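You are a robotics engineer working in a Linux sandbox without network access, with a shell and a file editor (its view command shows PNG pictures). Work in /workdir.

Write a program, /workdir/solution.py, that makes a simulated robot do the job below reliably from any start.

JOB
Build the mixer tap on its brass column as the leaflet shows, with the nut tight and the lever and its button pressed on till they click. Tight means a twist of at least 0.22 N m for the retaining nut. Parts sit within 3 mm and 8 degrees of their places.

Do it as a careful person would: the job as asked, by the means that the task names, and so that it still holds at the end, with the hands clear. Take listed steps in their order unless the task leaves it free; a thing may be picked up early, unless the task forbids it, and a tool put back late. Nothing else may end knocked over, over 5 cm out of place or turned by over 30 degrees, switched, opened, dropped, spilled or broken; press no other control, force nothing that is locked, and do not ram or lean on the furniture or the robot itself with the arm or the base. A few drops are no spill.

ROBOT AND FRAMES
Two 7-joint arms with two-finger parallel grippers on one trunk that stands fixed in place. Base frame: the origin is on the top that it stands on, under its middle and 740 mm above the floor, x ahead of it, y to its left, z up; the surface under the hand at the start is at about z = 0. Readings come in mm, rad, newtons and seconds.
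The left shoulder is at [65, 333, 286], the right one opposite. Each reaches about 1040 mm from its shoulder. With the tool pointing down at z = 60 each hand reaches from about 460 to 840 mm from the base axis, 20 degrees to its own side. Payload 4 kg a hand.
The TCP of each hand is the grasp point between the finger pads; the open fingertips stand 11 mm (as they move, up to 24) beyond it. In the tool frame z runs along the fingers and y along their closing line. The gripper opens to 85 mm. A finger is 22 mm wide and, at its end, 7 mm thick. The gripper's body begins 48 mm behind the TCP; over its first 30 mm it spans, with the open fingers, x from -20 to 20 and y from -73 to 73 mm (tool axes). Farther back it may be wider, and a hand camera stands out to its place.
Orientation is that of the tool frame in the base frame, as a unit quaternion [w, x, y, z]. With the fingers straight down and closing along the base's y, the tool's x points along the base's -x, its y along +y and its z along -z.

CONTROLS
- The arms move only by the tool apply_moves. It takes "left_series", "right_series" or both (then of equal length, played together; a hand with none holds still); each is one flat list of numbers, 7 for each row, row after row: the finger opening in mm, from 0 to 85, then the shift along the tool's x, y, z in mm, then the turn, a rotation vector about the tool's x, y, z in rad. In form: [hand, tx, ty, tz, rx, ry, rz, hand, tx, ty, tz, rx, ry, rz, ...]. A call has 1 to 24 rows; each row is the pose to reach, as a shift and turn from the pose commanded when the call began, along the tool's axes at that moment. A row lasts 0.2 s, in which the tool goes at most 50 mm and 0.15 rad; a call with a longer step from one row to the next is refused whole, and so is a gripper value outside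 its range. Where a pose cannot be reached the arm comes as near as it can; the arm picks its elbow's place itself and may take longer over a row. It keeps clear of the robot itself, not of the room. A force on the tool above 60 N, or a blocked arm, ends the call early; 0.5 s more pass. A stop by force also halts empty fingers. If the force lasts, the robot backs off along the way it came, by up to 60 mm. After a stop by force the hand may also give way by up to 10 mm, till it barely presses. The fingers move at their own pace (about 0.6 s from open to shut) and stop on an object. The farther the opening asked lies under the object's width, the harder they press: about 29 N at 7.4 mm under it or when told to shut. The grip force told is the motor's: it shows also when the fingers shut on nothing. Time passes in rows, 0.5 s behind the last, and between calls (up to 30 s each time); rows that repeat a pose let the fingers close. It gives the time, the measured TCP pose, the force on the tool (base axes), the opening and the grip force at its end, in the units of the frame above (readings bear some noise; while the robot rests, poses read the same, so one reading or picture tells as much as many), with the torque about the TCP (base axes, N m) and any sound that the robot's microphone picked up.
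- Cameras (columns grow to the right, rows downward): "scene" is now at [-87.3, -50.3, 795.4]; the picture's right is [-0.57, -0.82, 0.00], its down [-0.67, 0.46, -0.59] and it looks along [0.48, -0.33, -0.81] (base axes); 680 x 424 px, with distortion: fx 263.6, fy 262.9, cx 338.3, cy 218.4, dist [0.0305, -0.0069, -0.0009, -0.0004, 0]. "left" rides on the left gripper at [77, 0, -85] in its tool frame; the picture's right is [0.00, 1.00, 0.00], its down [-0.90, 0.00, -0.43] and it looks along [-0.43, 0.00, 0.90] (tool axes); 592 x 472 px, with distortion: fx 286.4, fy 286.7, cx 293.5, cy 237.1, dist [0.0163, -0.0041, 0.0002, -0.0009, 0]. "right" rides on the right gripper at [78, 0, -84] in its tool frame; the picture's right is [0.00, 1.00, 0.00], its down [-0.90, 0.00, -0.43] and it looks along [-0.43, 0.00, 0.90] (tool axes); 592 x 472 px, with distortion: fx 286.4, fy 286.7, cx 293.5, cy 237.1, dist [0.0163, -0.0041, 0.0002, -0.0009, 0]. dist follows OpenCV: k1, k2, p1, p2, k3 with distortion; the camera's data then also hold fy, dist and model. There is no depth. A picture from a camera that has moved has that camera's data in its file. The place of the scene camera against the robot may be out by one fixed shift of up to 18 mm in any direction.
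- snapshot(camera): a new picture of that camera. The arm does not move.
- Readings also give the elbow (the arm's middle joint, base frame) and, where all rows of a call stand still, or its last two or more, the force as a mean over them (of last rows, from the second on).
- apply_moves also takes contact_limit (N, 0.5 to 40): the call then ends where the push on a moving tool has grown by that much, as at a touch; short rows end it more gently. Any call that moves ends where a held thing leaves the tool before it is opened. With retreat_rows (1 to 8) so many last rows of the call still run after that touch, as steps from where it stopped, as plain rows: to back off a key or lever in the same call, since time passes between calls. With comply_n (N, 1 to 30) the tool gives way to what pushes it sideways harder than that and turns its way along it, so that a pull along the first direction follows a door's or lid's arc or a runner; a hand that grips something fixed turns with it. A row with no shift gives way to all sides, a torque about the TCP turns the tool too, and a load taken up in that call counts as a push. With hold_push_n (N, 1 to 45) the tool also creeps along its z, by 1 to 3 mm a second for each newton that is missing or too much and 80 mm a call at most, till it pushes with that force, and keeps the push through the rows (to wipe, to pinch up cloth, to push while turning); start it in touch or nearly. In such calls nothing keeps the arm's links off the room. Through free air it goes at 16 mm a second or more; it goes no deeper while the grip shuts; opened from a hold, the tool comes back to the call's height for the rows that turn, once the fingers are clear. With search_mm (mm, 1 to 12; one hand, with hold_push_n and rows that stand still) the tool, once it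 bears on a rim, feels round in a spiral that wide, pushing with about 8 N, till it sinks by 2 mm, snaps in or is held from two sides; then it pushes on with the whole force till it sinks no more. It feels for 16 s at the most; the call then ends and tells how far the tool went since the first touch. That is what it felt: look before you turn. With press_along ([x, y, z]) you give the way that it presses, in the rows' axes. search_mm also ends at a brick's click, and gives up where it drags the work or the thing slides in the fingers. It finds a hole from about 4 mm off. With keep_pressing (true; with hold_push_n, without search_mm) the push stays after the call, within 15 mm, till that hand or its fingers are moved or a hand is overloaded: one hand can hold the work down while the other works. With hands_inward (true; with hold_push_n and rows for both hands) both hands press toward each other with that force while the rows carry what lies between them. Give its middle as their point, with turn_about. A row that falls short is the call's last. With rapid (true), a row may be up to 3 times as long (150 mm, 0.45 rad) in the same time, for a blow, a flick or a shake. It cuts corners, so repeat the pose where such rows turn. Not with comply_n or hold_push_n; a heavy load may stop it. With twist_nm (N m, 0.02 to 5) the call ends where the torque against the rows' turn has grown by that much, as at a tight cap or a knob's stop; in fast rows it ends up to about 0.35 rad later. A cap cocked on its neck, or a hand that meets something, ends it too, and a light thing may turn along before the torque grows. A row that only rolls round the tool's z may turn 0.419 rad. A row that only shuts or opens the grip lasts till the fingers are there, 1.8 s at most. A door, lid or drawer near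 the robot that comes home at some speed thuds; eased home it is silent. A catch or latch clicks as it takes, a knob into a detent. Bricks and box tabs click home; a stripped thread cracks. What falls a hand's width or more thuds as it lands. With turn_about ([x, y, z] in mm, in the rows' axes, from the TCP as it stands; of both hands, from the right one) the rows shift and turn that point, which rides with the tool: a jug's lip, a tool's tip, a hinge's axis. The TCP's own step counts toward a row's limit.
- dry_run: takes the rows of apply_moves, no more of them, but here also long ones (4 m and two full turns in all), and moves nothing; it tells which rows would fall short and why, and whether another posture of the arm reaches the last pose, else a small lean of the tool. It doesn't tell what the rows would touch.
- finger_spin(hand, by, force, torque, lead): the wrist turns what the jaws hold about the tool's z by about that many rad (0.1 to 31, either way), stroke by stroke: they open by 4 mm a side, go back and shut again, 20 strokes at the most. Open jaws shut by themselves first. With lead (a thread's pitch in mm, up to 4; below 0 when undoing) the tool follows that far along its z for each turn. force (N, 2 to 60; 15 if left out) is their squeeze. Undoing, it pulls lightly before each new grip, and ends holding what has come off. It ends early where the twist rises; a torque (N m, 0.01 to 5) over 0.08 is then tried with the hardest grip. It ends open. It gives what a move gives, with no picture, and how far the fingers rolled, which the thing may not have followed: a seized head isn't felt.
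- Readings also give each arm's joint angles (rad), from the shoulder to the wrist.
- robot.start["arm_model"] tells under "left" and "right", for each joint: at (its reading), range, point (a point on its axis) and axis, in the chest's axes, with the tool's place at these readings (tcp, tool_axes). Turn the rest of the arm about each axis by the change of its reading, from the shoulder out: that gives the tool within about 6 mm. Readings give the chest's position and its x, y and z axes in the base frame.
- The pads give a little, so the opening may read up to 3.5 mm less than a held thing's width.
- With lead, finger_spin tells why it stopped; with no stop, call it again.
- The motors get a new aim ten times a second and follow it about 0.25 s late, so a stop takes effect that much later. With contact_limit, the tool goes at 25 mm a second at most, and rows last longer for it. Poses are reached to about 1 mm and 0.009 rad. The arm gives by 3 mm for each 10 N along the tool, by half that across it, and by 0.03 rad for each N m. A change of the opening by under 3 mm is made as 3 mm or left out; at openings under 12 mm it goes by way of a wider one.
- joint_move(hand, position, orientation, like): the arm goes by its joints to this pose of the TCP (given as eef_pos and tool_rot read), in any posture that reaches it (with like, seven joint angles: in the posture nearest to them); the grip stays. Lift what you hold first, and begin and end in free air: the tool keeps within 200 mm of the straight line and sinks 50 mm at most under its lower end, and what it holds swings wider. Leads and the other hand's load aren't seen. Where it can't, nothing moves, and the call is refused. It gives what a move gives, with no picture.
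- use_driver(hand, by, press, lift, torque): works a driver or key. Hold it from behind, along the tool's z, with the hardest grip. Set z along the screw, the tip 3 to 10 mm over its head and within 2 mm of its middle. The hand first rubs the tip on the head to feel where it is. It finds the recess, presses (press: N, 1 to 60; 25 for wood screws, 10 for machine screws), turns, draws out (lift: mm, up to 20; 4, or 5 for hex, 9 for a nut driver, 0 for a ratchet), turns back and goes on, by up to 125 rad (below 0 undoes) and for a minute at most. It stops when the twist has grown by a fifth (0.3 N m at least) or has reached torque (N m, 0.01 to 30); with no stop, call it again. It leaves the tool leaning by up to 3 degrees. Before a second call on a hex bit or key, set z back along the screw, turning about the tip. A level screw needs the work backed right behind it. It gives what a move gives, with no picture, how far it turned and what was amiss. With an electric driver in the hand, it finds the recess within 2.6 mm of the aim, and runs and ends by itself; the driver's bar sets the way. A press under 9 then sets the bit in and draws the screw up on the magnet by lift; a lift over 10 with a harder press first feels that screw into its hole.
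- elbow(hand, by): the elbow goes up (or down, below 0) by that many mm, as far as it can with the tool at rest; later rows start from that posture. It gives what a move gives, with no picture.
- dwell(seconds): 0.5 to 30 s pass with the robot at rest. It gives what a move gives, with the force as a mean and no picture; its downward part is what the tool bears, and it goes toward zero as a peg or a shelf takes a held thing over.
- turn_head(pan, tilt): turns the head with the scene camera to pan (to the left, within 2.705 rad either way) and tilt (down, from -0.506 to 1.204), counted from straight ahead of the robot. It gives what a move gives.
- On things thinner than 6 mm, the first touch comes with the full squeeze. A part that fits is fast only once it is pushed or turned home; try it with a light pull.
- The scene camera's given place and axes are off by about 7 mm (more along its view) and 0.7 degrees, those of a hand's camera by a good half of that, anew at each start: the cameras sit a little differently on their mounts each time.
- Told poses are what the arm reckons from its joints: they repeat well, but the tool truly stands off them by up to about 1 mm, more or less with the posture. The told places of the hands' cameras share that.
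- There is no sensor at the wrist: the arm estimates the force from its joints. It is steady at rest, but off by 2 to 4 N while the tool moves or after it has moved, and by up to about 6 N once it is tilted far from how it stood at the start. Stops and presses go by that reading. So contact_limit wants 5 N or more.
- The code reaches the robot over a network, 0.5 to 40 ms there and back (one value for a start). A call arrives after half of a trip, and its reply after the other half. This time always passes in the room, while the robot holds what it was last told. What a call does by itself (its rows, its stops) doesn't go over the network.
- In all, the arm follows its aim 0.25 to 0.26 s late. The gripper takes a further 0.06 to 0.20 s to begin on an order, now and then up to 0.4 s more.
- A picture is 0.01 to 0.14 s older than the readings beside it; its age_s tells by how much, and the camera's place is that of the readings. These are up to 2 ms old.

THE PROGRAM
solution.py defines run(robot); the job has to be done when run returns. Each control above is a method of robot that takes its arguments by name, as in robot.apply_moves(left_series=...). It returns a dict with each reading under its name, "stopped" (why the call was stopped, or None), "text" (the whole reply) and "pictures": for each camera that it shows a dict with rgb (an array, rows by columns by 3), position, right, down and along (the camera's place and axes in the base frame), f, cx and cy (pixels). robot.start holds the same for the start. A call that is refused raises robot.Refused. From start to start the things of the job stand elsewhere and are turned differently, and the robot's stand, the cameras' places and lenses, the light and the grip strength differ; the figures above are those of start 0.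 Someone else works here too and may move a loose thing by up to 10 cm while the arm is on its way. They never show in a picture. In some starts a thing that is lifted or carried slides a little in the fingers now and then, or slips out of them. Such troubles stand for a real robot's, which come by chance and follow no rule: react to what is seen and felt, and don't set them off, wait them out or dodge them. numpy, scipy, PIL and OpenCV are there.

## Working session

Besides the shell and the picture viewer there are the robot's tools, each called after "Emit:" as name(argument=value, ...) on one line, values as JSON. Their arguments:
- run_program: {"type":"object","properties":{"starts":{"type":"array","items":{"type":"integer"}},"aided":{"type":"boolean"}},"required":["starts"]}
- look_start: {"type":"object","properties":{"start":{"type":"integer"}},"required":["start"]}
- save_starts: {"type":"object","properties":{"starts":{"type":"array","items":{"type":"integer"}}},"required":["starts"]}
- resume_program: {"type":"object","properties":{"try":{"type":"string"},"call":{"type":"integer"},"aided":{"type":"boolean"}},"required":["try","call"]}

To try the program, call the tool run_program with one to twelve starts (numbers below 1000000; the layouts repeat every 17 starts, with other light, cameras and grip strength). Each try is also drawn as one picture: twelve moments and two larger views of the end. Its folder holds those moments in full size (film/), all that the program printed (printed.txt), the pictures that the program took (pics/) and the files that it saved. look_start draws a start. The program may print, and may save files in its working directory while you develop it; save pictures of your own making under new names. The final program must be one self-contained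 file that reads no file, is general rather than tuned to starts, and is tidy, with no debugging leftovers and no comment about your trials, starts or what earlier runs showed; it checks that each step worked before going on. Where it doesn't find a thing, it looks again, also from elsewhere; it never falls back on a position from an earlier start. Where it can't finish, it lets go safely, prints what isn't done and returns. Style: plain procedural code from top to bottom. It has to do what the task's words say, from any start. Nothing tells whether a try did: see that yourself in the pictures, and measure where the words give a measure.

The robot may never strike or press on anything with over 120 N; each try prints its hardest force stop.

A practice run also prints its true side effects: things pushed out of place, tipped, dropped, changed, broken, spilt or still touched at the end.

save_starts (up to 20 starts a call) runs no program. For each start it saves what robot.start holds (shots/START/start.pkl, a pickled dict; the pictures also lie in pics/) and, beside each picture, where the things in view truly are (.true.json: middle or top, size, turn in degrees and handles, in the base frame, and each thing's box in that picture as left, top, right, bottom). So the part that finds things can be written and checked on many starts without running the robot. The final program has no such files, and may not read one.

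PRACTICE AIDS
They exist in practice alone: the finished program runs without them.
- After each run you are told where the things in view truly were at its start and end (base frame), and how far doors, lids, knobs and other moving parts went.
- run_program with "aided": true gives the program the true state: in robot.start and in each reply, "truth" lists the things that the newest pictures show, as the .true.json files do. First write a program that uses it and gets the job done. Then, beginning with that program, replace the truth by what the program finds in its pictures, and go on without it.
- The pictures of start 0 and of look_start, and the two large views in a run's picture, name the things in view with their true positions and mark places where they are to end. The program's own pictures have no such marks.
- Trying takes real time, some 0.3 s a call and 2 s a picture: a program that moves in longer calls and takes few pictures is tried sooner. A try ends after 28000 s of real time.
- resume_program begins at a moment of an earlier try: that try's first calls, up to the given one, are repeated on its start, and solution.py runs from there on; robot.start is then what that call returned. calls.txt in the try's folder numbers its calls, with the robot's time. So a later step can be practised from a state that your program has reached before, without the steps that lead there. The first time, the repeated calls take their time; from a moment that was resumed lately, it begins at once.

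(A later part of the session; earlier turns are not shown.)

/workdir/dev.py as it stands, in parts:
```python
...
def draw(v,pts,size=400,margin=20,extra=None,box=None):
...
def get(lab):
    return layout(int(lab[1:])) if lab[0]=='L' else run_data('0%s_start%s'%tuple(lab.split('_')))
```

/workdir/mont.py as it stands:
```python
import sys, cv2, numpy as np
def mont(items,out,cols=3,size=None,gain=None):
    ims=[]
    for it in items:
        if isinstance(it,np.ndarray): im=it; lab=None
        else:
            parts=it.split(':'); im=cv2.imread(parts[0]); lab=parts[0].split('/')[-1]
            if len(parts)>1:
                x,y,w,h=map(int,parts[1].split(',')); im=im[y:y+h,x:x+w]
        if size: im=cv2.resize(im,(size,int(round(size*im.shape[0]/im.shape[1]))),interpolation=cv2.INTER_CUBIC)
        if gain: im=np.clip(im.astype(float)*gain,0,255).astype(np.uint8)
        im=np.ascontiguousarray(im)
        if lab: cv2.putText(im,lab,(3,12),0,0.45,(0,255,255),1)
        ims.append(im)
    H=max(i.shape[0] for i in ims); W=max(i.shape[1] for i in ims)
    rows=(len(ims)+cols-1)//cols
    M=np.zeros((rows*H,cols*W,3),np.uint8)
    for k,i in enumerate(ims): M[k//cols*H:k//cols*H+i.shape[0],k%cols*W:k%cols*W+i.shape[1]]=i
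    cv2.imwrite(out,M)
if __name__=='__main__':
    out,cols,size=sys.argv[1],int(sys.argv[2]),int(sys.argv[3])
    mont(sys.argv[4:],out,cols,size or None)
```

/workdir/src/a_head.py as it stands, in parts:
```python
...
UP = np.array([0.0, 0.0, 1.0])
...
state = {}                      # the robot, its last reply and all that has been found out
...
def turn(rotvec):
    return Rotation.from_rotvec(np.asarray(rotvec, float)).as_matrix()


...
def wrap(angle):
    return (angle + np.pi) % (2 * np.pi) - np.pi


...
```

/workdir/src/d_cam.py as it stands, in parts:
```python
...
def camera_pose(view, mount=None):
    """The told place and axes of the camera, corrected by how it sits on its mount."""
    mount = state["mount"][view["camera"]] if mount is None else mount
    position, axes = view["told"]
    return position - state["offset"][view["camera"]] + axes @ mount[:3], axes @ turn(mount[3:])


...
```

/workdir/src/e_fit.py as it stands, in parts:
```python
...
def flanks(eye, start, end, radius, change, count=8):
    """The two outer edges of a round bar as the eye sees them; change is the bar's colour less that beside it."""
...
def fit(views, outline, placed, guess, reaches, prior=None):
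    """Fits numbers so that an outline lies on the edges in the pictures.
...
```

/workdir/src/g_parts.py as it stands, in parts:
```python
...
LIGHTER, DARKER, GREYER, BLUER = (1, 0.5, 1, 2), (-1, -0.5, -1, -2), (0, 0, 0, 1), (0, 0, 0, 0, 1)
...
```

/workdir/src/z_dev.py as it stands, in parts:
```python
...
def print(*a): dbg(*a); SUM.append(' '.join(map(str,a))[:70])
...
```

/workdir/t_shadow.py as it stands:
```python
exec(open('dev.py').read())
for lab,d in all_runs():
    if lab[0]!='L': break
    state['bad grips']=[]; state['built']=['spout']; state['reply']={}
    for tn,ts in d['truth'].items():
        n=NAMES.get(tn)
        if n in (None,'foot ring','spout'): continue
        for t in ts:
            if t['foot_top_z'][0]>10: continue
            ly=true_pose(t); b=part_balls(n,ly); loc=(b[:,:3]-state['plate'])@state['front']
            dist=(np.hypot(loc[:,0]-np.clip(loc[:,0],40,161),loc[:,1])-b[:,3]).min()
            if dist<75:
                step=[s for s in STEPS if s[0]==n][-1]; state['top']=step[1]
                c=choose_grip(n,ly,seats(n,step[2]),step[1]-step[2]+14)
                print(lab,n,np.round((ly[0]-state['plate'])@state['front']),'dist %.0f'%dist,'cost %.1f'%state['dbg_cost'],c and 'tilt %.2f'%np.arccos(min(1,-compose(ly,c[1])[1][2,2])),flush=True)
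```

View /workdir/runs/034_start204/film.png

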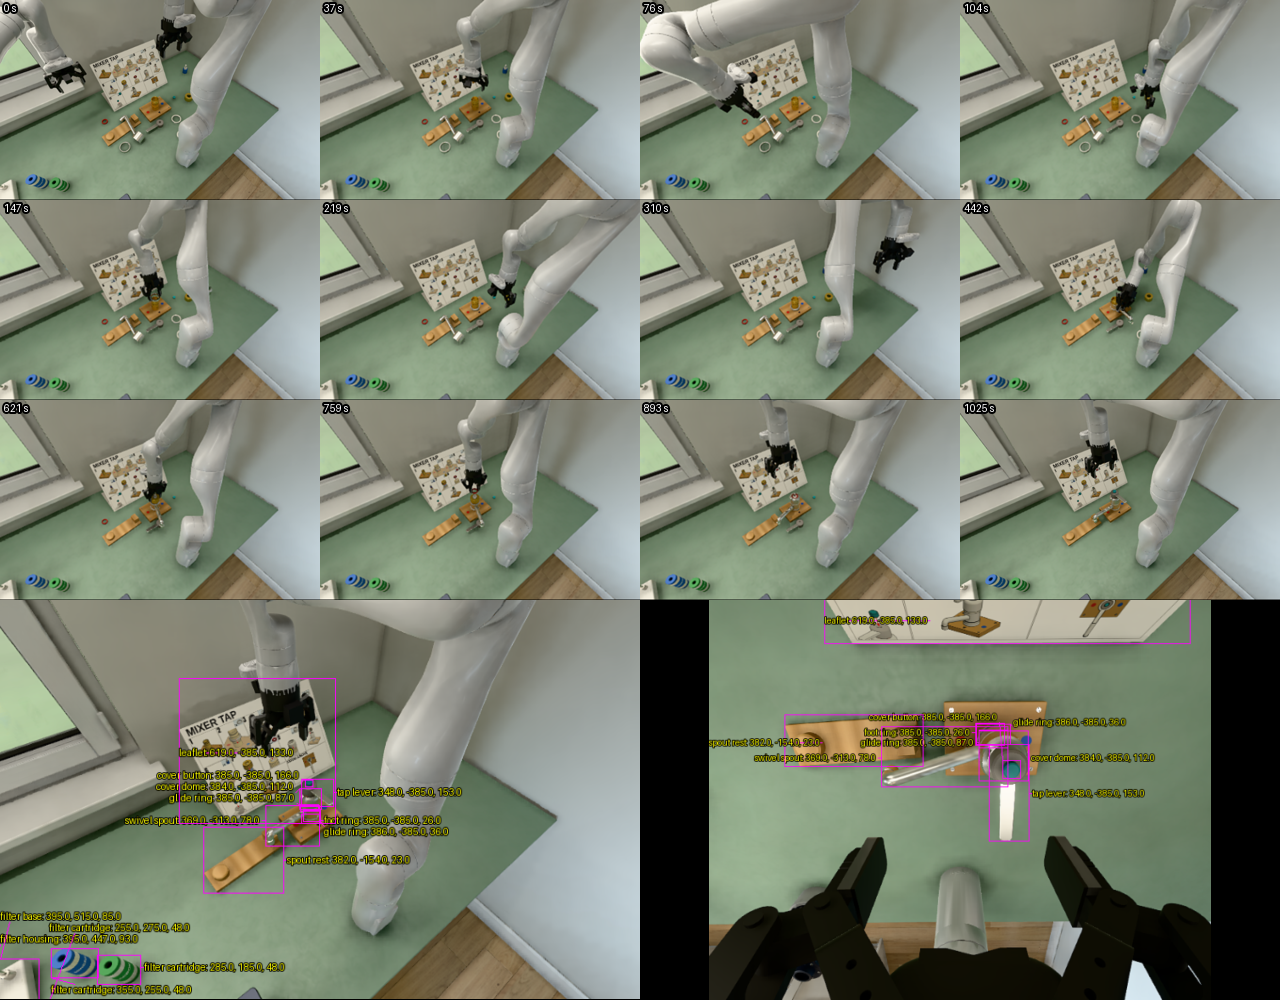

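```bash
cd /workdir; cat t_tr.py; cat > t_yaw.py <<'EOF'
exec(open('dev.py').read())
d=get(sys.argv[1]); last=None
ev=[(v['call'],'pic '+v['tag'],v['truth']) for v in d['log']]+[(t['call'],t['name'],t['truth']) for t in d['trace']]
for c,n,T in sorted(ev,key=lambda e:e[0]):
    s=[t for t in T or [] if t['name']=='swivel spout']
    if s and s[0]['centre'][2]>70 and s[0]['centre'][2]<82:
        if last is None or abs(s[0]['yaw']-last[1])>1: print(last,'->',c,n,s[0]['yaw'])
        last=(c,s[0]['yaw'])
EOF
python3 t_yaw.py 34_204; for s in 213 215 219 207 209; do echo "#### $s"; grep -vE "T hold|T lying|hover|shut|footness|plan|STOP.*it sank" runs/034_start$s/log.txt | cut -c1-150 | sed 's/stopped in row 4 (.* hand): //' ; done
```

```text
exec(open('dev.py').read())
REN={v:k for k,v in NAMES.items()}
d=pickle.load(open(glob.glob(f'runs/{sys.argv[1]}*/data.pkl')[0],'rb'))
for e in d['trace']:
    if not int(sys.argv[2])<=e['call']<=int(sys.argv[3]) or e['name']=='snapshot': continue
    if e['held'] and e['truth']:
        hand,name=e['held']; tool,w,f,tq,g=e[hand]
        ts=[t for t in e['truth'] if t['name']==REN[name]]; t=min(ts,key=lambda t:np.linalg.norm(t['centre']-tool[0]))
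        print(e['call'],e['t'],np.round(tool[0]),w,g,f,tq,np.round(tool[1].T@(t['centre']-tool[0]),1),t['tilt'],t['yaw'],t['foot_top_z'])
None -> 260 apply_moves -95.0
(261, -95.0) -> 263 pic spout left -113.0
(416, -113.0) -> 419 pic lever inspect -157.0
(467, -157.0) -> 470 pic lever hover -167.0
#### 213
plate 3.0 [ 380. -530.   20.]
cal right 7 [ 385.4 -534.7    0. ] 0.97 [-2.9  2.1  3.3]
== foot ring call 70 t 102.0 q3 0.791
 inspect foot ring [ 212. -262.   -0.] ['0.79 [ 211. -261.]']
 stress [1.4 2.  0. ]
 lowered True 42.8
  feel [ -1.5   0.4 -59.6] it sank and bears again, or is held from two sides; the com
 felt -16.9
== glide ring call 92 t 145.3 q3 0.627
 inspect glide ring [ 222. -536.    0.] ['0.85 [ 222. -537.]']
 stress [-0.8 -2.4  0. ]
 lowered True 48.5
  feel [ -0.1   1.  -61.4] it sank and bears again, or is held from two sides; the com
 felt -12.9
== spout call 114 t 178.9 q3 0.625
 room []
 inspect spout [ 487. -236.    7.] ['0.59 [ 487. -237.]']
 stress [ 0.1  1.2 -0. ]
  hub [ 0.7 -0.2] [-1.6 -4.6] 0.56
  hub [-0.  -0.2] [0.2 0.3] 0.5
  hub [0.2 3.2] [-4.2  1.1] 0.35
  lag -1.1
 lowered True -1.6
== glide ring call 146 t 235.3 q3 0.82
 inspect glide ring [ 210. -259.   -0.] []
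untwist right [-0.9  0.1 -1.   1.7  0.1  1.4 -0.1]
 inspect glide ring [ 375. -824.    0.] ['0.88 [ 376. -824.]']
 stress [-0.6  2.4  0. ]
 lowered True 14.3
  feel [-0.1  0.4 -0.8] it sank and bears again, or is held from two sides; the com
 felt 13.5
 stress [2.4 0.8 0. ]
 lowered True 21.2
  feel [-1.1 -2.5 -7.8] it sank and bears again, or is held from two sides; the com
 felt 13.4
  feel [-0.4  0.  -0.1] it sank and bears again, or is held from two sides; the com
 felt 13.3
Trying again, since the glide ring does not go on.
 inspect glide ring [ 240. -654.    0.] ['0.80 [ 241. -654.]']
 stress [-1.8 -1.8  0. ]
 lowered True 0.7
== cartridge call 212 t 340.3 q3 1.379
 inspect cartridge [ 135. -836.    0.] ['0.65 [ 135. -836.]']
  STOP 226 apply_moves stopped in row 5 (right hand): the held thing left the tool; the commanded pose is now the measured one
  HEARD 226 thud
  SLID 226 apply_moves [  0.8  77.9 112.3] tilt 0 z [0.0, 70.0] w 0.0
Trying again, since the right arm was stopped on its way: stopped in row 5 (right hand): the held thing left the tool; the commanded pose is now the m
 inspect cartridge [ 183. -793.    0.] ['0.46 [ 123. -841.]']
 inspect cartridge [ 123. -841.    0.] ['0.63 [ 123. -841.]']
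  STOP 243 apply_moves stopped in row 6 (right hand): the held thing left the tool; the commanded pose is now the measured one
  HEARD 243 thud
  SLID 243 apply_moves [ 14.9  51.1 113.3] tilt 0 z [0.0, 70.0] w 0.0
Trying again, since the right arm was stopped on its way: stopped in row 6 (right hand): the held thing left the tool; the commanded pose is now the m
 inspect cartridge [ 195. -776.    0.] ['0.39 [ 170. -822.]']
 inspect cartridge [ 170. -822.    0.] ['0.57 [ 170. -822.]']
  SLID 258 apply_moves [-0.6 -0.3  5.7] tilt 1 z [109.0, 179.0] w 8.9
 stress [ 2.5 -0.3  0. ]
 lowered True 6.1
  feel [ 3.8 -2.6 -0.9] None
 felt 5.3
== nut call 266 t 425.6 q3 0.621
 inspect nut [ 181. -739.    0.] ['0.87 [ 181. -739.]']
 stress [2.5 0.5 0. ]
 lowered True 8.3
  feel [-0.9 -2.7 -8. ] it sank and bears again, or is held from two sides; the com
 felt 0.3
 spin None 12.008 5 -2.6 
 spin the twist at the wrist rose to the torque asked for 6.894 4 -4.1 
 spin the twist at the wrist rose to the torque asked for 0.716 4 -3.4 
== limiter ring call 295 t 592.5 q3 1.04
 inspect limiter ring [ 466. -405.    0.] ['0.98 [ 466. -404.]']
 stress [-0.6 -2.4  0. ]
 lowered True 7.1
  feel [ 0.8  0.7 -6.9] it sank and bears again, or is held from two sides; the com
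 felt 0.2
== dome call 316 t 627.0 q3 0.618
 inspect dome [ 379. -938.    0.] ['0.98 [ 379. -938.]']
 stress [ 2.1 -1.3  0. ]
 lowered True 0.5
== lever call 339 t 667.4 q3 0.616
 inspect lever [ 462. -746.    0.] ['0.75 [ 463. -746.]']
 stress [-1.  -2.3  0. ]
 lowered True 13.3
  feel [ -0.1  -1.5 -13. ] it sank and bears again, or is held from two sides; the com
 felt 0.3
 touch -0.1 0
  HEARD 366 snap
 pressed -1.5 1
== button call 367 t 720.3 q3 0.616
 inspect button [ 479. -635.   -0.] ['1.00 [ 479. -636.]']
 stress [-1.4 -2.1  0. ]
 lowered True 4.3
  HEARD 384 snap
  feel [ 1.8  0.7 -4.6] it sank and bears again, or is held from two sides; the com
 felt -0.3
 spout yaw 0.4 0.78 [-90.0] -179.9186616249619
DONE
calls 394 pics 66 q3 0.616 t 760.3 real 994 cpu 67 MB 250
#### 215
plate 3.0 [387.5  65.   20. ]
cal left 7 [385.2  65.3   0. ] 0.94 [2.1 2.4 2.4]
untwist left [ 1.1  0.1  1.2  1.8 -0.1  1.4  0.1]
cal right 7 [383.6  65.    0. ] 0.93 [-2.9 -3.2 -2.3]
== foot ring call 109 t 164.1 q3 1.241
 inspect foot ring [ 38. 201.   0.] ['0.85 [ 39. 201.]']
  SLID 124 apply_moves [2.3 0.3 0.6] tilt 0 z [115.0, 128.0] w 57.5
 stress [ 1.6 -2.   0. ]
 lowered True 48.1
  feel [  0.7  -0.1 -63.1] None
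 felt -15.0
== glide ring call 132 t 221.3 q3 0.438
 inspect glide ring [220. 342.   0.] ['0.96 [223. 342.]']
 stress [2.3 0.9 0. ]
 lowered False 0.4
== spout call 155 t 261.5 q3 0.668
 room []
 inspect spout [189. 436.  11.] ['0.61 [187. 434.]']
  SLID 174 apply_moves [-0.9  0.4  1.9] tilt 9 z [93.0, 202.0] w 20.8
 stress [-1.  -0.8  0. ]
  hub [ 0.1 -1.9] [ 4.  -3.1] 0.48
  hub [ 0.4 -0.7] [-0.1 -0.4] 0.61
  hub [-1.6 -1.2] [1.7 0.8] 0.37
  lag 0.5
 lowered True 40.9
  feel [ -1.6   0.5 -42.1] it sank and bears again, or is held from two sides; the comm
 felt 0.5
== glide ring call 191 t 329.9 q3 1.508
 inspect glide ring [104.   4.   0.] ['0.81 [107.   4.]']
 stress [1.9 1.7 0. ]
 lowered True 19.5
  feel [ -0.5  -0.3 -18.8] it sank and bears again, or is held from two sides; the comm
 felt 0.7
== cartridge call 215 t 366.6 q3 1.62
 inspect cartridge [283. 225.  -0.] ['0.59 [282. 223.]']
 stress [-2.2 -1.2  0. ]
 lowered True 0.2
== nut call 238 t 407.5 q3 1.66
untwist left [-1.1  0.4 -1.6  1.7  0.4  1.5 -0.5]
 inspect nut [275.  13.   0.] ['0.95 [274.  12.]']
 stress [-2.   1.4  0. ]
 lowered True 8.6
  feel [ 2.8  0.9 -8.1] it sank and bears again, or is held from two sides; the comm
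 felt 0.5
 spin None 12.008 5 -3.4 
 spin the twist at the wrist rose to the torque asked for 6.667 4 -4.4 
 spin the twist at the wrist rose to the torque asked for 1.117 4 -3.9 
== limiter ring call 274 t 589.7 q3 1.59
 inspect limiter ring [166. 424.   0.] ['0.89 [167. 424.]']
 stress [2.4 0.7 0. ]
 lowered True 6.5
  feel [-1.2  1.1 -6. ] it sank and bears again, or is held from two sides; the comm
 felt 0.5
== dome call 298 t 635.8 q3 0.607
 inspect dome [ 296. -396.    0.] ['0.95 [ 297. -396.]']
  STOP 314 apply_moves stopped in row 6 (right hand): the held thing left the tool; the commanded pose is now the measured one
  HEARD 314 thud
  SLID 314 apply_moves [ 26.4  67.7 133.9] tilt 0 z [0.0, 44.0] w 0.0
Trying again, since the right arm was stopped on its way: stopped in row 6 (right hand): the held thing left the tool; the commanded pose is now the m
 inspect dome [ 331. -312.    0.] []
 inspect dome [ 296. -396.    0.] ['0.90 [ 348. -379.]']
 inspect dome [ 348. -379.    0.] ['0.96 [ 348. -379.]']
  STOP 335 apply_moves stopped in row 1 (right hand): the held thing left the tool; the commanded pose is now the measured one
  SLID 335 apply_moves [ 2.8  0.5 22.3] tilt 0 z [0.0, 43.0] w 0.0
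Trying again, since the right arm was stopped on its way: stopped in row 1 (right hand): the held thing left the tool; the commanded pose is now the m
 inspect dome [ 347. -378.    0.] ['0.95 [ 348. -341.]']
 inspect dome [ 348. -341.    0.] ['1.00 [ 348. -341.]']
 stress [ 1.8 -1.7  0. ]
 lowered True 0.4
== lever call 362 t 732.9 q3 0.77
 inspect lever [ 382. -164.    0.] ['0.77 [ 382. -164.]']
 stress [ 2.4 -0.8  0. ]
  SLID 379 apply_moves [-1.5 -1.   0.1] tilt 1 z [148.0, 183.0] w 42.0
 lowered True 11.8
  SLID 380 apply_moves [-1.7 -1.1  3.7] tilt 7 z [132.0, 179.0] w 42.0
  feel [-1.1  0.3 -6.6] it sank and bears again, or is held from two sides; the com
 felt 5.2
  feel [ 1.4 -0.1 -4.9] it sank and bears again, or is held from two sides; the com
 felt 0.3
 touch -0.8 0
  HEARD 390 snap
 pressed -2.2 1
== button call 391 t 804.1 q3 0.929
 inspect button [ 308. -196.   -0.] ['0.98 [ 307. -195.]']
 stress [2.5 0.3 0. ]
 lowered True 3.5
  feel [-1.8 -0.6 -3.5] it sank and bears again, or is held from two sides; the com
 felt -0.0
 touch -0.8 1
  HEARD 418 snap
 pressed -2.3 2
 spout yaw -1.7 0.7 [-92.0, 0.0] -179.89474090849075
 spout yaw 0.0 0.93 [-90.0, 0.0] -179.89474090849075
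DONE
calls 440 pics 70 q3 0.721 t 888.2 real 1188 cpu 75 MB 266
#### 219
plate 3.0 [ 395.  -392.5   20. ]
cal right 6 [ 384.8 -385.2    0. ] 0.91 [ 2.9 -2.1  1.7]
untwist right [-1.1  0.6 -1.7  1.7  0.5  1.5 -0.7]
== foot ring call 65 t 98.7 q3 1.838
 inspect foot ring [ 223. -592.    0.] ['0.54 [ 222. -592.]']
Trying again, since that ring is not the foot ring.
 inspect foot ring [ 142. -175.    0.] ['0.49 [ 140. -175.]']
Trying again, since that ring is not the foot ring.
 inspect foot ring [ 214. -433.    0.] ['0.61 [ 214. -434.]']
 stress [-1.9  1.6  0. ]
 lowered False 0.8
== glide ring call 105 t 168.3 q3 0.796
 inspect glide ring [ 222. -592.    0.] ['0.98 [ 222. -592.]']
 stress [ 1.9 -1.6  0. ]
 lowered True 47.3
  feel [-0.3 -0.1 -4.3] it sank and bears again, or is held from two sides; the com
 felt 43.0
  feel [-0.2 -0.1  0. ] it sank and bears again, or is held from two sides; the com
 felt 43.0
 stress [ 1.  -2.3  0. ]
 lowered True 46.2
  feel [ 0.   0.1 -2.8] it sank and bears again, or is held from two sides; the com
 felt 43.4
  feel [-0.1  0.4  0.1] it sank and bears again, or is held from two sides; the com
 felt 43.5
Trying again, since the glide ring does not go on.
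  SLID 134 apply_moves [-1.4 -0.8 -1.3] tilt 23 z [59.0, 90.0] w 56.4
 inspect glide ring [270. -55.   0.] ['0.99 [268. -55.]']
 stress [-2.3 -1.   0. ]
 lowered True 49.2
  feel [  1.2  -1.  -60.5] it sank and bears again, or is held from two sides; the com
 felt -11.3
== spout call 160 t 271.6 q3 0.688
 room [(np.float64(0.58), 'lever', array([ 252., -344.,   -0.]))]
 inspect lever [ 252. -344.   -0.] ['0.80 [ 251. -344.]']
  STOP 176 apply_moves stopped in row 6 (right hand): the held thing left the tool; the commanded pose is now the measured one
Trying again, since the right arm was stopped on its way: stopped in row 6 (right hand): the held thing left the tool; the commanded pose is now the m
untwist right [-1.1  0.6 -1.8  1.7  0.6  1.6 -0.7]
 room [(np.float64(0.34), 'lever', array([ 253., -343.,   -0.]))]
 inspect lever [ 253. -343.   -0.] ['0.78 [ 253. -343.]']
  SLID 227 apply_moves [ 1.  -0.3  2.3] tilt 3 z [65.0, 105.0] w 42.0
untwist right [-1.1  0.5 -1.7  1.7  0.5  1.5 -0.7]
 room []
 inspect spout [359.  94.  11.] ['0.38 [359.  93.]']
 stress [-1.1 -0.6  0. ]
  hub [-0.3  3.6] [-3.5 -0.5] 0.5
  hub [ 0.  -0.7] [0.4 0.4] 0.39
 stress [-0.8  1.   0. ]
  hub [0.1 0.2] [-0.1 -0.5] 0.45
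 stress [ 0.6 -1.1 -0. ]
  hub [-0.  -0.1] [0.2 0.1] 0.46
  hub [0.3 2.6] [-2.9  0.8] 0.58
  lag -0.3
 lowered True -0.2
== glide ring call 315 t 508.5 q3 1.862
 inspect glide ring [ 140. -176.    0.] ['0.98 [ 140. -175.]']
 stress [ 2.2 -1.2  0. ]
 lowered True 20.5
  feel [  0.1   1.  -19.6] it sank and bears again, or is held from two sides; the com
 felt 0.9
== cartridge call 337 t 544.2 q3 0.648
 inspect cartridge [ 218. -706.    0.] ['0.56 [ 219. -705.]']
 stress [-2.5 -0.1  0. ]
 lowered True 19.0
  feel [ -1.1   1.8 -18.5] it sank and bears again, or is held from two sides; the com
 felt 0.5
== nut call 360 t 588.6 q3 0.592
 inspect nut [ 336. -548.    0.] ['0.86 [ 336. -547.]']
  STOP 372 apply_moves stopped in row 6 (right hand): the held thing left the tool; the commanded pose is now the measured one
Trying again, since the right arm was stopped on its way: stopped in row 6 (right hand): the held thing left the tool; the commanded pose is now the m
 inspect nut [ 336. -547.    0.] ['0.85 [ 322. -538.]']
 stress [ 1.7 -1.8  0. ]
 lowered True 15.8
  feel [ -1.9   0.8 -15.4] it sank and bears again, or is held from two sides; the com
 felt 0.4
 spin None 12.008 5 -1.4 
 spin the twist at the wrist rose to the torque asked for 6.912 5 -3.2 
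 spin the twist at the wrist rose to the torque asked for 0.0 2 -3.5 
== limiter ring call 404 t 756.2 q3 1.148
 inspect limiter ring [ 264. -222.    0.] ['0.94 [ 263. -221.]']
  SLID 416 apply_moves [-0.6  0.2 -1.7] tilt 0 z [169.0, 179.0] w 33.2
 stress [ 2.5 -0.3  0. ]
 lowered True 5.3
  feel [-0.9  0.9 -6.1] it sank and bears again, or is held from two sides; the com
 felt -0.9
== dome call 425 t 795.0 q3 0.763
 inspect dome [ 418. -604.    0.] ['0.85 [ 418. -603.]']
 stress [ 0.7 -2.4  0. ]
 lowered True 30.8
  feel [ -1.8   1.8 -31. ] None
 felt -0.2
== lever call 447 t 848.5 q3 0.691
 inspect lever [211. -24.  -0.] ['0.66 [210. -24.]']
 stress [-0.1  2.5  0. ]
 lowered True 13.4
  feel [  0.4   1.6 -13.6] it sank and bears again, or is held from two sides; the com
 felt -0.2
 touch -0.5 0
  HEARD 475 snap
 pressed -1.8 1
== button call 476 t 904.6 q3 0.588
 inspect button [ 318. -801.   -0.] ['1.00 [ 318. -801.]']
 stress [-1.   2.3  0. ]
 lowered True 3.5
  feel [ 3.1 -1.2 -3.9] it sank and bears again, or is held from two sides; the com
 felt -0.4
 touch -0.3 1
  HEARD 503 snap
 pressed -1.7 2
 spout yaw -1.1 0.47 [-90.0] -179.91304317166183
FAILED the spout's tube cannot be made out
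calls 511 pics 89 q3 0.588 t 965.1 real 1286 cpu 64 MB 303
#### 207
plate 3.0 [ 397.5 -485.    20. ]
cal right 7 [ 385.5 -484.8    0. ] 0.99 [-3.3  2.6  2.4]
untwist right [-0.9  0.1 -1.   1.7  0.1  1.4 -0.1]
== foot ring call 71 t 99.8 q3 1.361
 inspect foot ring [ 226. -768.    0.] ['0.39 [ 226. -769.]']
Trying again, since that ring is not the foot ring.
 inspect foot ring [ 159. -339.    0.] ['0.47 [ 159. -336.]']
Trying again, since that ring is not the foot ring.
 inspect foot ring [266. -86.   0.] ['0.85 [265. -86.]']
 stress [1.2 2.2 0. ]
 lowered True 41.4
  feel [ -0.7  -0.2 -54.9] it sank and bears again, or is held from two sides; the com
 felt -13.5
== glide ring call 107 t 162.2 q3 0.494
 inspect glide ring [ 226. -769.    0.] ['0.98 [ 226. -769.]']
 stress [-1.5  2.   0. ]
 lowered True 39.4
  feel [  0.1   0.  -51.7] it sank and bears again, or is held from two sides; the com
 felt -12.3
== spout call 128 t 200.1 q3 0.482
 room [(np.float64(0.93), 'dome', array([ 213., -473.,   -0.]))]
 inspect dome [ 213. -473.   -0.] ['0.97 [ 213. -473.]', '0.43 [ 167. -361.]']
 room []
 inspect spout [ 454. -324.    7.] ['0.50 [ 453. -319.]']
 stress [ 0.7  1.1 -0. ]
  hub [0.2 1.9] [-3.8 -1.5] 0.58
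  hub [ 0.1 -0.3] [0.1 0.1] 0.46
  hub [0.4 5.8] [-6.3  1.6] 0.37
  lag -0.6
 lowered True -0.9
== glide ring call 218 t 336.3 q3 1.112
 inspect glide ring [ 158. -337.    0.] ['0.90 [ 157. -336.]']
 stress [1.9 1.6 0. ]
 lowered True 20.3
  feel [ -0.5  -1.  -19.6] it sank and bears again, or is held from two sides; the com
 felt 0.7
== cartridge call 240 t 368.0 q3 0.309
 inspect cartridge [ 322. -629.   -0.] ['0.53 [ 322. -629.]']
 stress [2.5 0.4 0. ]
 lowered True 0.4
== nut call 261 t 398.8 q3 0.365
 inspect nut [ 110. -738.    0.] ['0.83 [ 110. -738.]']
Trying again, since the fingers did not close on the nut as they should.
 inspect nut [ 110. -738.    0.] []
 inspect nut [ 110. -738.    0.] ['0.68 [ 120. -809.]']
 inspect nut [ 120. -809.    0.] ['0.82 [ 120. -810.]']
 stress [0.5 2.5 0. ]
 lowered True 0.8
 spin None 12.008 5 -2.9 
 spin the twist at the wrist rose to the torque asked for 6.667 4 -4.7 
 spin the twist at the wrist rose to the torque asked for 0.681 2 -4.5 
== limiter ring call 314 t 577.3 q3 1.314
 inspect limiter ring [ 262. -178.    0.] ['0.95 [ 262. -179.]']
 stress [-2.2  1.2  0. ]
 lowered True 8.8
  feel [-0.6 -2.8 -8.7] it sank and bears again, or is held from two sides; the com
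 felt 0.1
== dome call 337 t 623.5 q3 1.079
 inspect dome [ 211. -634.    0.] ['0.94 [ 211. -635.]']
 stress [0.5 2.4 0. ]
 lowered True 0.5
== lever call 358 t 661.1 q3 1.122
 inspect lever [ 402. -701.    0.] ['0.69 [ 402. -701.]']
 stress [-1.9 -1.7  0. ]
 lowered True 13.9
  feel [ -2.7  -1.7 -14.1] it sank and bears again, or is held from two sides; the com
 felt -0.2
 touch -0.3 0
  HEARD 384 snap
 pressed -1.6 1
== button call 385 t 715.5 q3 1.758
 inspect button [ 174. -548.   -0.] ['0.99 [ 174. -548.]']
 stress [-2.4 -0.9  0. ]
 lowered True 3.8
  HEARD 403 snap
  feel [ 0.6  2.6 -5.1] it sank and bears again, or is held from two sides; the com
 felt -1.3
untwist right [ 1.2  0.5  1.9  1.8 -0.5  1.5  0.7]
 spout yaw 1.1 0.95 [-89.0, -15.0] 179.96854354700181
DONE
calls 418 pics 76 q3 1.855 t 775.6 real 1022 cpu 65 MB 292
#### 209
plate 3.0 [ 380.  -437.5   20. ]
cal right 7 [ 385.8 -435.1    0. ] 0.95 [1.6 2.7 4.4]
== foot ring call 71 t 100.0 q3 1.11
 inspect foot ring [ 218. -337.    0.] ['0.81 [ 219. -337.]', '0.27 [ 278. -465.]']
 stress [ 1.2 -2.2  0. ]
 lowered True 49.5
  feel [  0.3   1.4 -66.5] it sank and bears again, or is held from two sides; the com
 felt -17.0
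== glide ring call 92 t 138.6 q3 0.586
 inspect glide ring [ 278. -631.    0.] ['0.90 [ 278. -631.]']
 stress [-1.4  2.1  0. ]
 lowered True 43.0
  feel [ 0.1  0.1 -0.4] it sank and bears again, or is held from two sides; the com
 felt 42.6
 stress [-0.  -2.5  0. ]
 lowered True 48.3
  feel [-2.   1.7 -8. ] it sank and bears again, or is held from two sides; the com
 felt 40.3
  feel [-0.4 -0.2 -1.2] it sank and bears again, or is held from two sides; the com
 felt 39.1
  SLID 121 apply_moves [ 0.8 -0.2 -1.9] tilt 11 z [118.0, 140.0] w 56.0
Trying again, since the glide ring does not go on.
 inspect glide ring [240. -46.   0.] ['0.95 [241. -46.]']
 stress [2.5 0.2 0. ]
 lowered True 49.0
  feel [ -0.1   1.1 -60.1] it sank and bears again, or is held from two sides; the com
 felt -11.1
== spout call 147 t 232.6 q3 0.658
 room [(np.float64(0.28), 'glide ring', array([ 268., -447.,   -0.])), (np.float64(0.9), 'dome', array([ 268., -444.,   -0.]))]
 inspect dome [ 268. -444.   -0.] ['0.93 [ 268. -444.]']
untwist right [ 1.3  0.1  1.5  1.8 -0.1  1.4  0.2]
 room []
 inspect spout [338.  32.  11.] ['0.68 [338.  35.]']
 stress [ 1.1  0.6 -0. ]
  hub [0.8 0.5] [-2.3 -0. ] 0.52
  SLID 226 apply_moves [-1.8 -0.6  0.1] tilt 0 z [113.0, 193.0] w 21.2
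  hub [ 0.1 -0.3] [-0.2 -0.6] 0.53
  hub [0.2 4.7] [-4.9  0.8] 0.57
  lag -0.3
 lowered True -2.0
== glide ring call 239 t 389.2 q3 1.937
 inspect glide ring [ 371. -286.    0.] ['0.91 [ 372. -286.]']
 stress [ 1.1 -2.2  0. ]
 lowered True 20.1
  feel [  1.7   1.8 -19.7] it sank and bears again, or is held from two sides; the com
 felt 0.4
== cartridge call 261 t 423.3 q3 0.278
 inspect cartridge [ 369. -650.    0.] ['0.56 [ 370. -652.]']
 stress [ 0.  -2.5  0. ]
  SLID 278 apply_moves [-0.   1.7  0.5] tilt 0 z [107.0, 177.0] w 9.2
 lowered True 0.1
== nut call 283 t 457.3 q3 0.23
 inspect nut [ 328. -795.    0.] ['0.84 [ 328. -795.]']
 stress [-2.   1.6  0. ]
 lowered True 6.1
  feel [ 0.5 -0.9 -5.4] it sank and bears again, or is held from two sides; the com
 felt 0.7
 spin None 12.008 5 -3.0 
 spin the twist at the wrist rose to the torque asked for 6.912 5 -3.8 
 spin the twist at the wrist rose to the torque asked for 0.262 2 -4.0 
== limiter ring call 314 t 608.2 q3 0.983
 inspect limiter ring [ 143. -203.    0.] ['0.95 [ 143. -202.]']
 stress [ 2.1 -1.3  0. ]
 lowered True 5.9
  feel [-1.8  1.4 -6.2] it sank and bears again, or is held from two sides; the com
 felt -0.3
== dome call 337 t 655.2 q3 0.613
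 inspect dome [241. -45.  -0.] ['0.95 [241. -44.]']
 stress [ 2.5 -0.2  0. ]
 lowered True 29.8
  feel [ -0.5   2.5 -30.4] None
 felt -0.6
== lever call 358 t 710.2 q3 0.649
 inspect lever [ 297. -549.    0.] ['0.81 [ 299. -549.]']
 stress [-1.4 -2.1  0. ]
 lowered True 12.9
  feel [ -1.2  -0.6 -12.9] it sank and bears again, or is held from two sides; the com
 felt 0.0
 touch 0.2 0
  HEARD 384 snap
 pressed -1.1 1
== button call 385 t 755.4 q3 0.478
 inspect button [ 421. -548.    0.] ['0.99 [ 422. -548.]']
 stress [2.3 1.  0. ]
 lowered True 3.0
  feel [-1.2 -2.  -2.9] it sank and bears again, or is held from two sides; the com
 felt 0.1
 touch 0.1 1
  HEARD 410 snap
 pressed -1.3 2
 spout yaw 0.5 0.88 [-89.0] -179.80939602783917
DONE
calls 420 pics 72 q3 0.78 t 816.5 real 1139 cpu 56 MB 264
```

```bash
cd /workdir; cat show.py; python3 - <<'EOF'
exec(open('dev.py').read())
d=get('34_204')
for i,v in enumerate(d['log']):
    if 'spout' in v['tag'] or 'room' in v['tag']: print(i,v['tag'],v['call'],np.round(camera_pose(v)[0]))
EOF
```

```text
exec(open('dev.py').read())
# usage: show.py run cols size [substring ...]
d=load(glob.glob(f'runs/{sys.argv[1]}*/data.pkl')[0]); ims=[]
for i,v in enumerate(d['log']):
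    if len(sys.argv)>4 and not any((s.isdigit() and int(s)==i) or (not s.isdigit() and s in v['tag']) for s in sys.argv[4:]): continue
    im=bgr(v); cv2.putText(im,f"{i} {v['tag']}",(5,22),0,0.8,(0,255,255),2); ims.append(im)
mont(ims,'v/a.png',int(sys.argv[2]),int(sys.argv[3]))
28 room 130 [ 247. -381.  279.]
29 spout inspect 133 [ 324. -203.  321.]
30 spout inspect 137 [ 296. -309.  319.]
31 spout inspect 140 [ 381. -188.  319.]
32 spout hover 143 [350. -86. 187.]
33 spout inspect 147 [ 380. -188.  319.]
34 spout hover 150 [326. -84. 182.]
35 spout inspect 155 [ 381. -188.  320.]
36 spout inspect 158 [ 270. -203.  315.]
37 spout inspect 161 [ 373. -285.  301.]
38 spout inspect 164 [ 266. -382.  314.]
39 spout inspect 171 [ 338. -219.  412.]
40 spout inspect 175 [ 533. -419.  319.]
50 spout inspect 211 [ 333. -247.  316.]
51 spout hover 214 [ 253. -283.  175.]
52 spout held 224 [ 431. -454.  194.]
53 spout held 233 [ 435. -452.  184.]
54 spout held 242 [ 439. -451.  183.]
55 spout held 250 [ 436. -455.  182.]
56 spout held 258 [ 435. -449.  157.]
57 spout left 263 [ 432. -448.  169.]
97 spout yaw 520 [ 237. -433.  336.]
```

```bash
cd /workdir; python3 show.py 034_start204 3 560 28 29 31 32 50 51 52 56 57
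```

```text
(no output)
```

View /workdir/v/a.png

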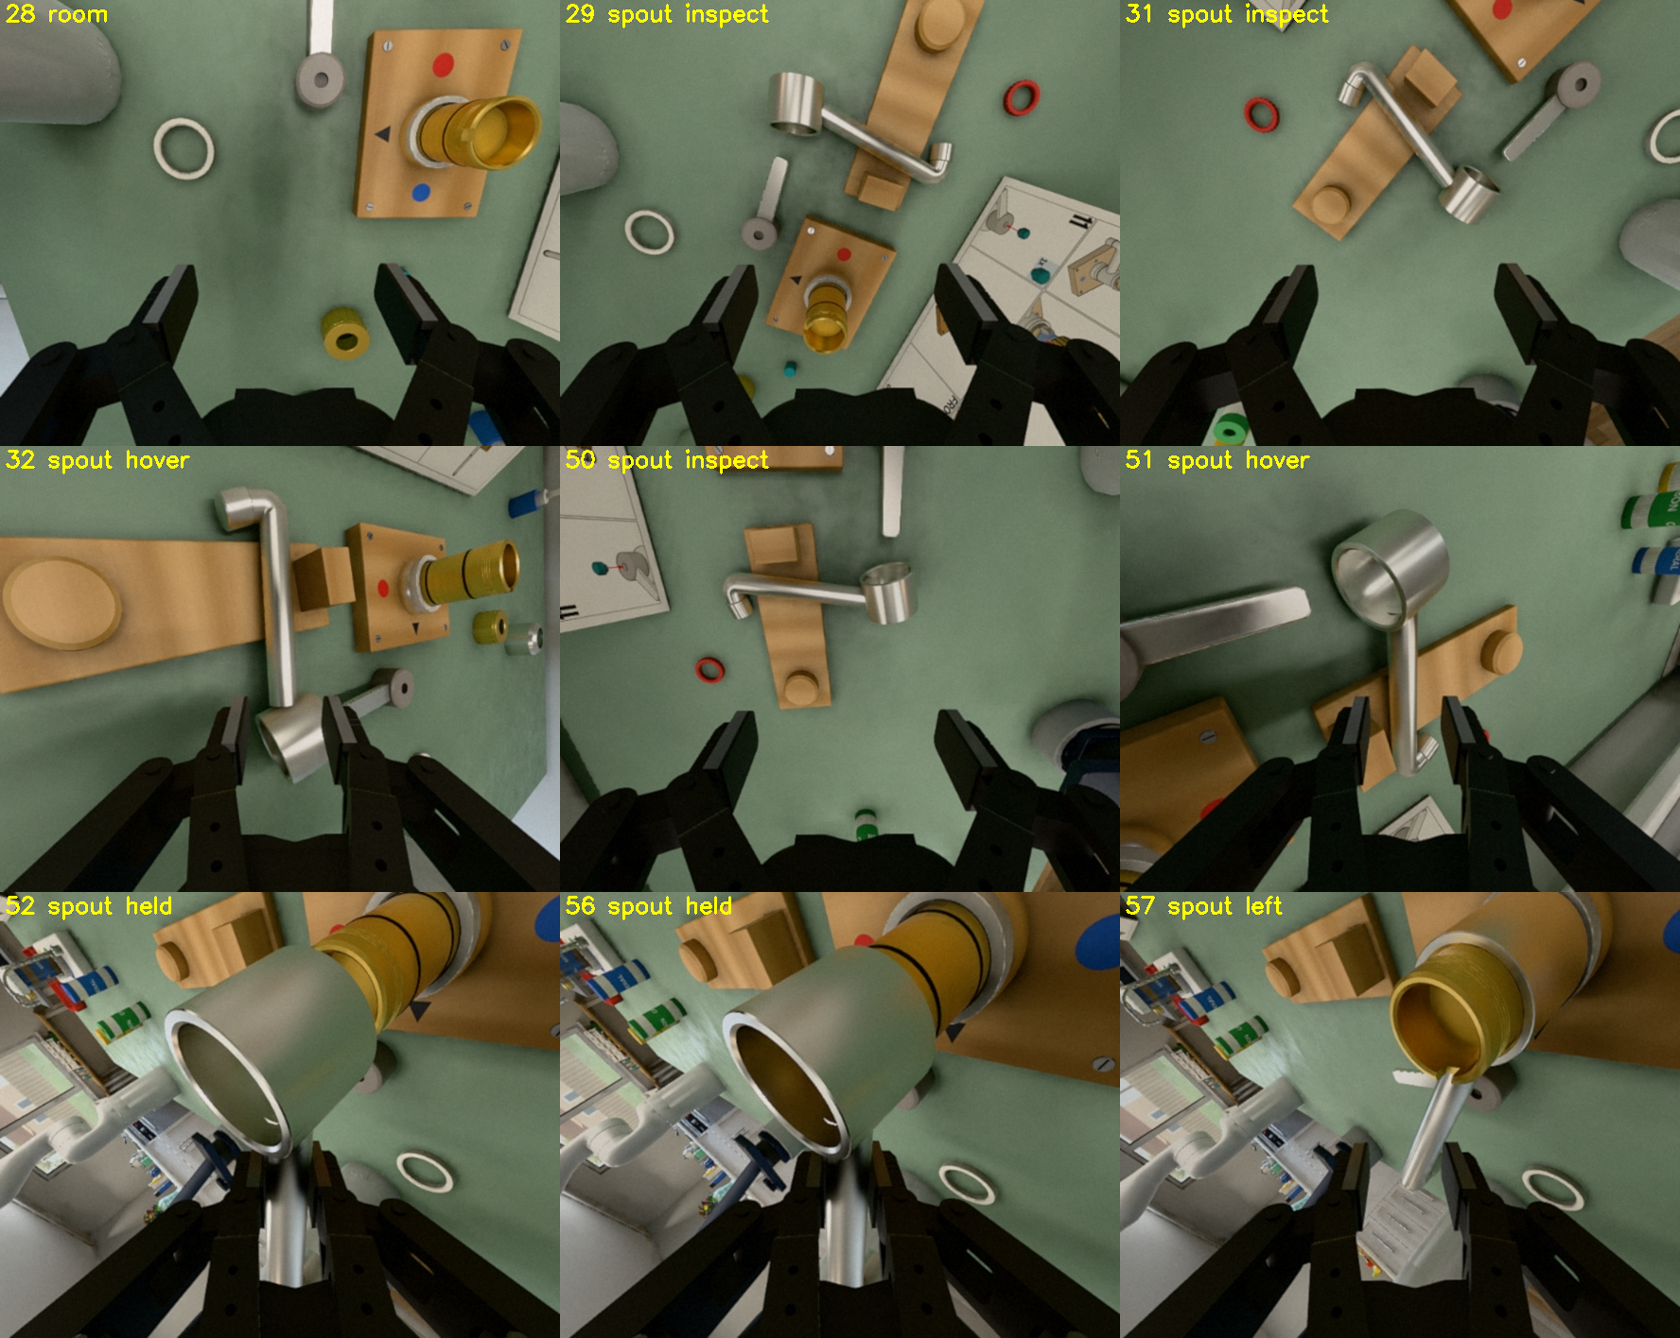

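```bash
cd /workdir; cat > t_yw.py <<'EOF'
exec(open('dev.py').read())
ims=[]
for lab in sys.argv[1:]:
    d=get(lab)
    for i,v in enumerate(d['log']):
        if v['tag']!='spout yaw': continue
        tube = np.array([[100, 0, 85.0], [148, 0, 101.0]])
        def placed(n,_): return state["column"][v["camera"]], turn(n[0]*UP)@state["front"], None
        t0=time.time()
        F=sorted([fit([v], lambda eye: flanks(eye,*tube,9,GREYER,20), placed,[g],(5,3,2)) for g in np.arange(-3.1,3.1,0.04)],key=lambda e:-e[1])
        best=F[0]; other=[f for f in F if abs(wrap(f[0][0]-best[0][0]))>0.03][0]
        print(lab,i,np.degrees(best[0]),round(best[1],2),'| other',np.degrees(other[0]),round(other[1],2),'eye',np.round((camera_pose(v)[0]-state['plate'])@state['front']),round(time.time()-t0,1))
        p,A,_=placed(best[0],v); rows=flanks(A.T@(camera_pose(v)[0]-p),*tube,9,GREYER,20)
        ims.append(draw(v,p+rows[:,:3]@A.T,400,60))
mont(ims,'v/a.png',4,400)
EOF
python3 t_yw.py 34_204 34_213 34_215 34_219 34_207 34_209; python3 t_shadow.py
```

```text
34_204 97 [-78.72] 0.74 | other [-76.82] 0.58 eye [148.  47. 336.] 0.8
34_213 65 [0.42] 0.75 | other [137.65] 0.08 eye [127.   0. 327.] 0.4
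34_215 68 [-1.68] 0.7 | other [0.09] 0.25 eye [125.  -6. 330.] 0.4
34_215 69 [0.01] 0.93 | other [1.88] 0.28 eye [125.   2. 328.] 0.4
34_219 88 [-1.09] 0.47 | other [2.46] 0.25 eye [141.  45. 324.] 0.6
34_207 75 [1.1] 0.93 | other [176.39] 0.21 eye [122.   2. 327.] 0.5
34_209 71 [0.52] 0.88 | other [116.18] 0.05 eye [133.   7. 326.] 0.4
L0 glide ring [229.  15.   0.] dist 41 cost 6.2 tilt 0.60
L0 glide ring [132.  57.   0.] dist 30 cost 2.5 tilt 0.30
L0 lever [102. -41.   0.] dist 20 cost 12.3 tilt 0.30
L1 dome [199.  95.   0.] dist 73 cost 0.2 tilt 0.00
L3 dome [173. -10.   0.] dist -12 cost 9.9 tilt 0.80
L3 button [212.  65.   0.] dist 74 cost 0.9 tilt 0.10
L4 glide ring [184. -92.   0.] dist 67 cost 0.7 tilt 0.00
L4 cartridge [184.  44.   0.] dist 32 cost 3.1 tilt 0.10
L5 dome [117.   8.   0.] dist -21 cost 5.8 tilt 0.70
L6 cartridge [125. -84.   0.] dist 67 cost 1.3 tilt 0.00
L7 glide ring [178.  -0.   0.] dist -2 cost 6.9 tilt 0.70
L7 cartridge [253.   9.   0.] dist 74 cost 0.6 tilt 0.00
L8 lever [159. -44.   0.] dist -6 cost 19.2 tilt 0.70
L9 glide ring [162.   2.   0.] dist 3 cost 6.6 tilt 0.60
L11 nut [109.  51.   0.] dist 26 cost 2.4 tilt 0.10
L13 glide ring [121.  51.   0.] dist 23 cost 1.8 tilt 0.10
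L14 limiter ring [149. -12.   0.] dist -4 cost 6.7 tilt 0.80
L15 lever [132. -41.   0.] dist 21 cost 11.2 tilt 0.60
L16 glide ring [177.  97.   0.] dist 72 cost 1.9 tilt 0.00
```

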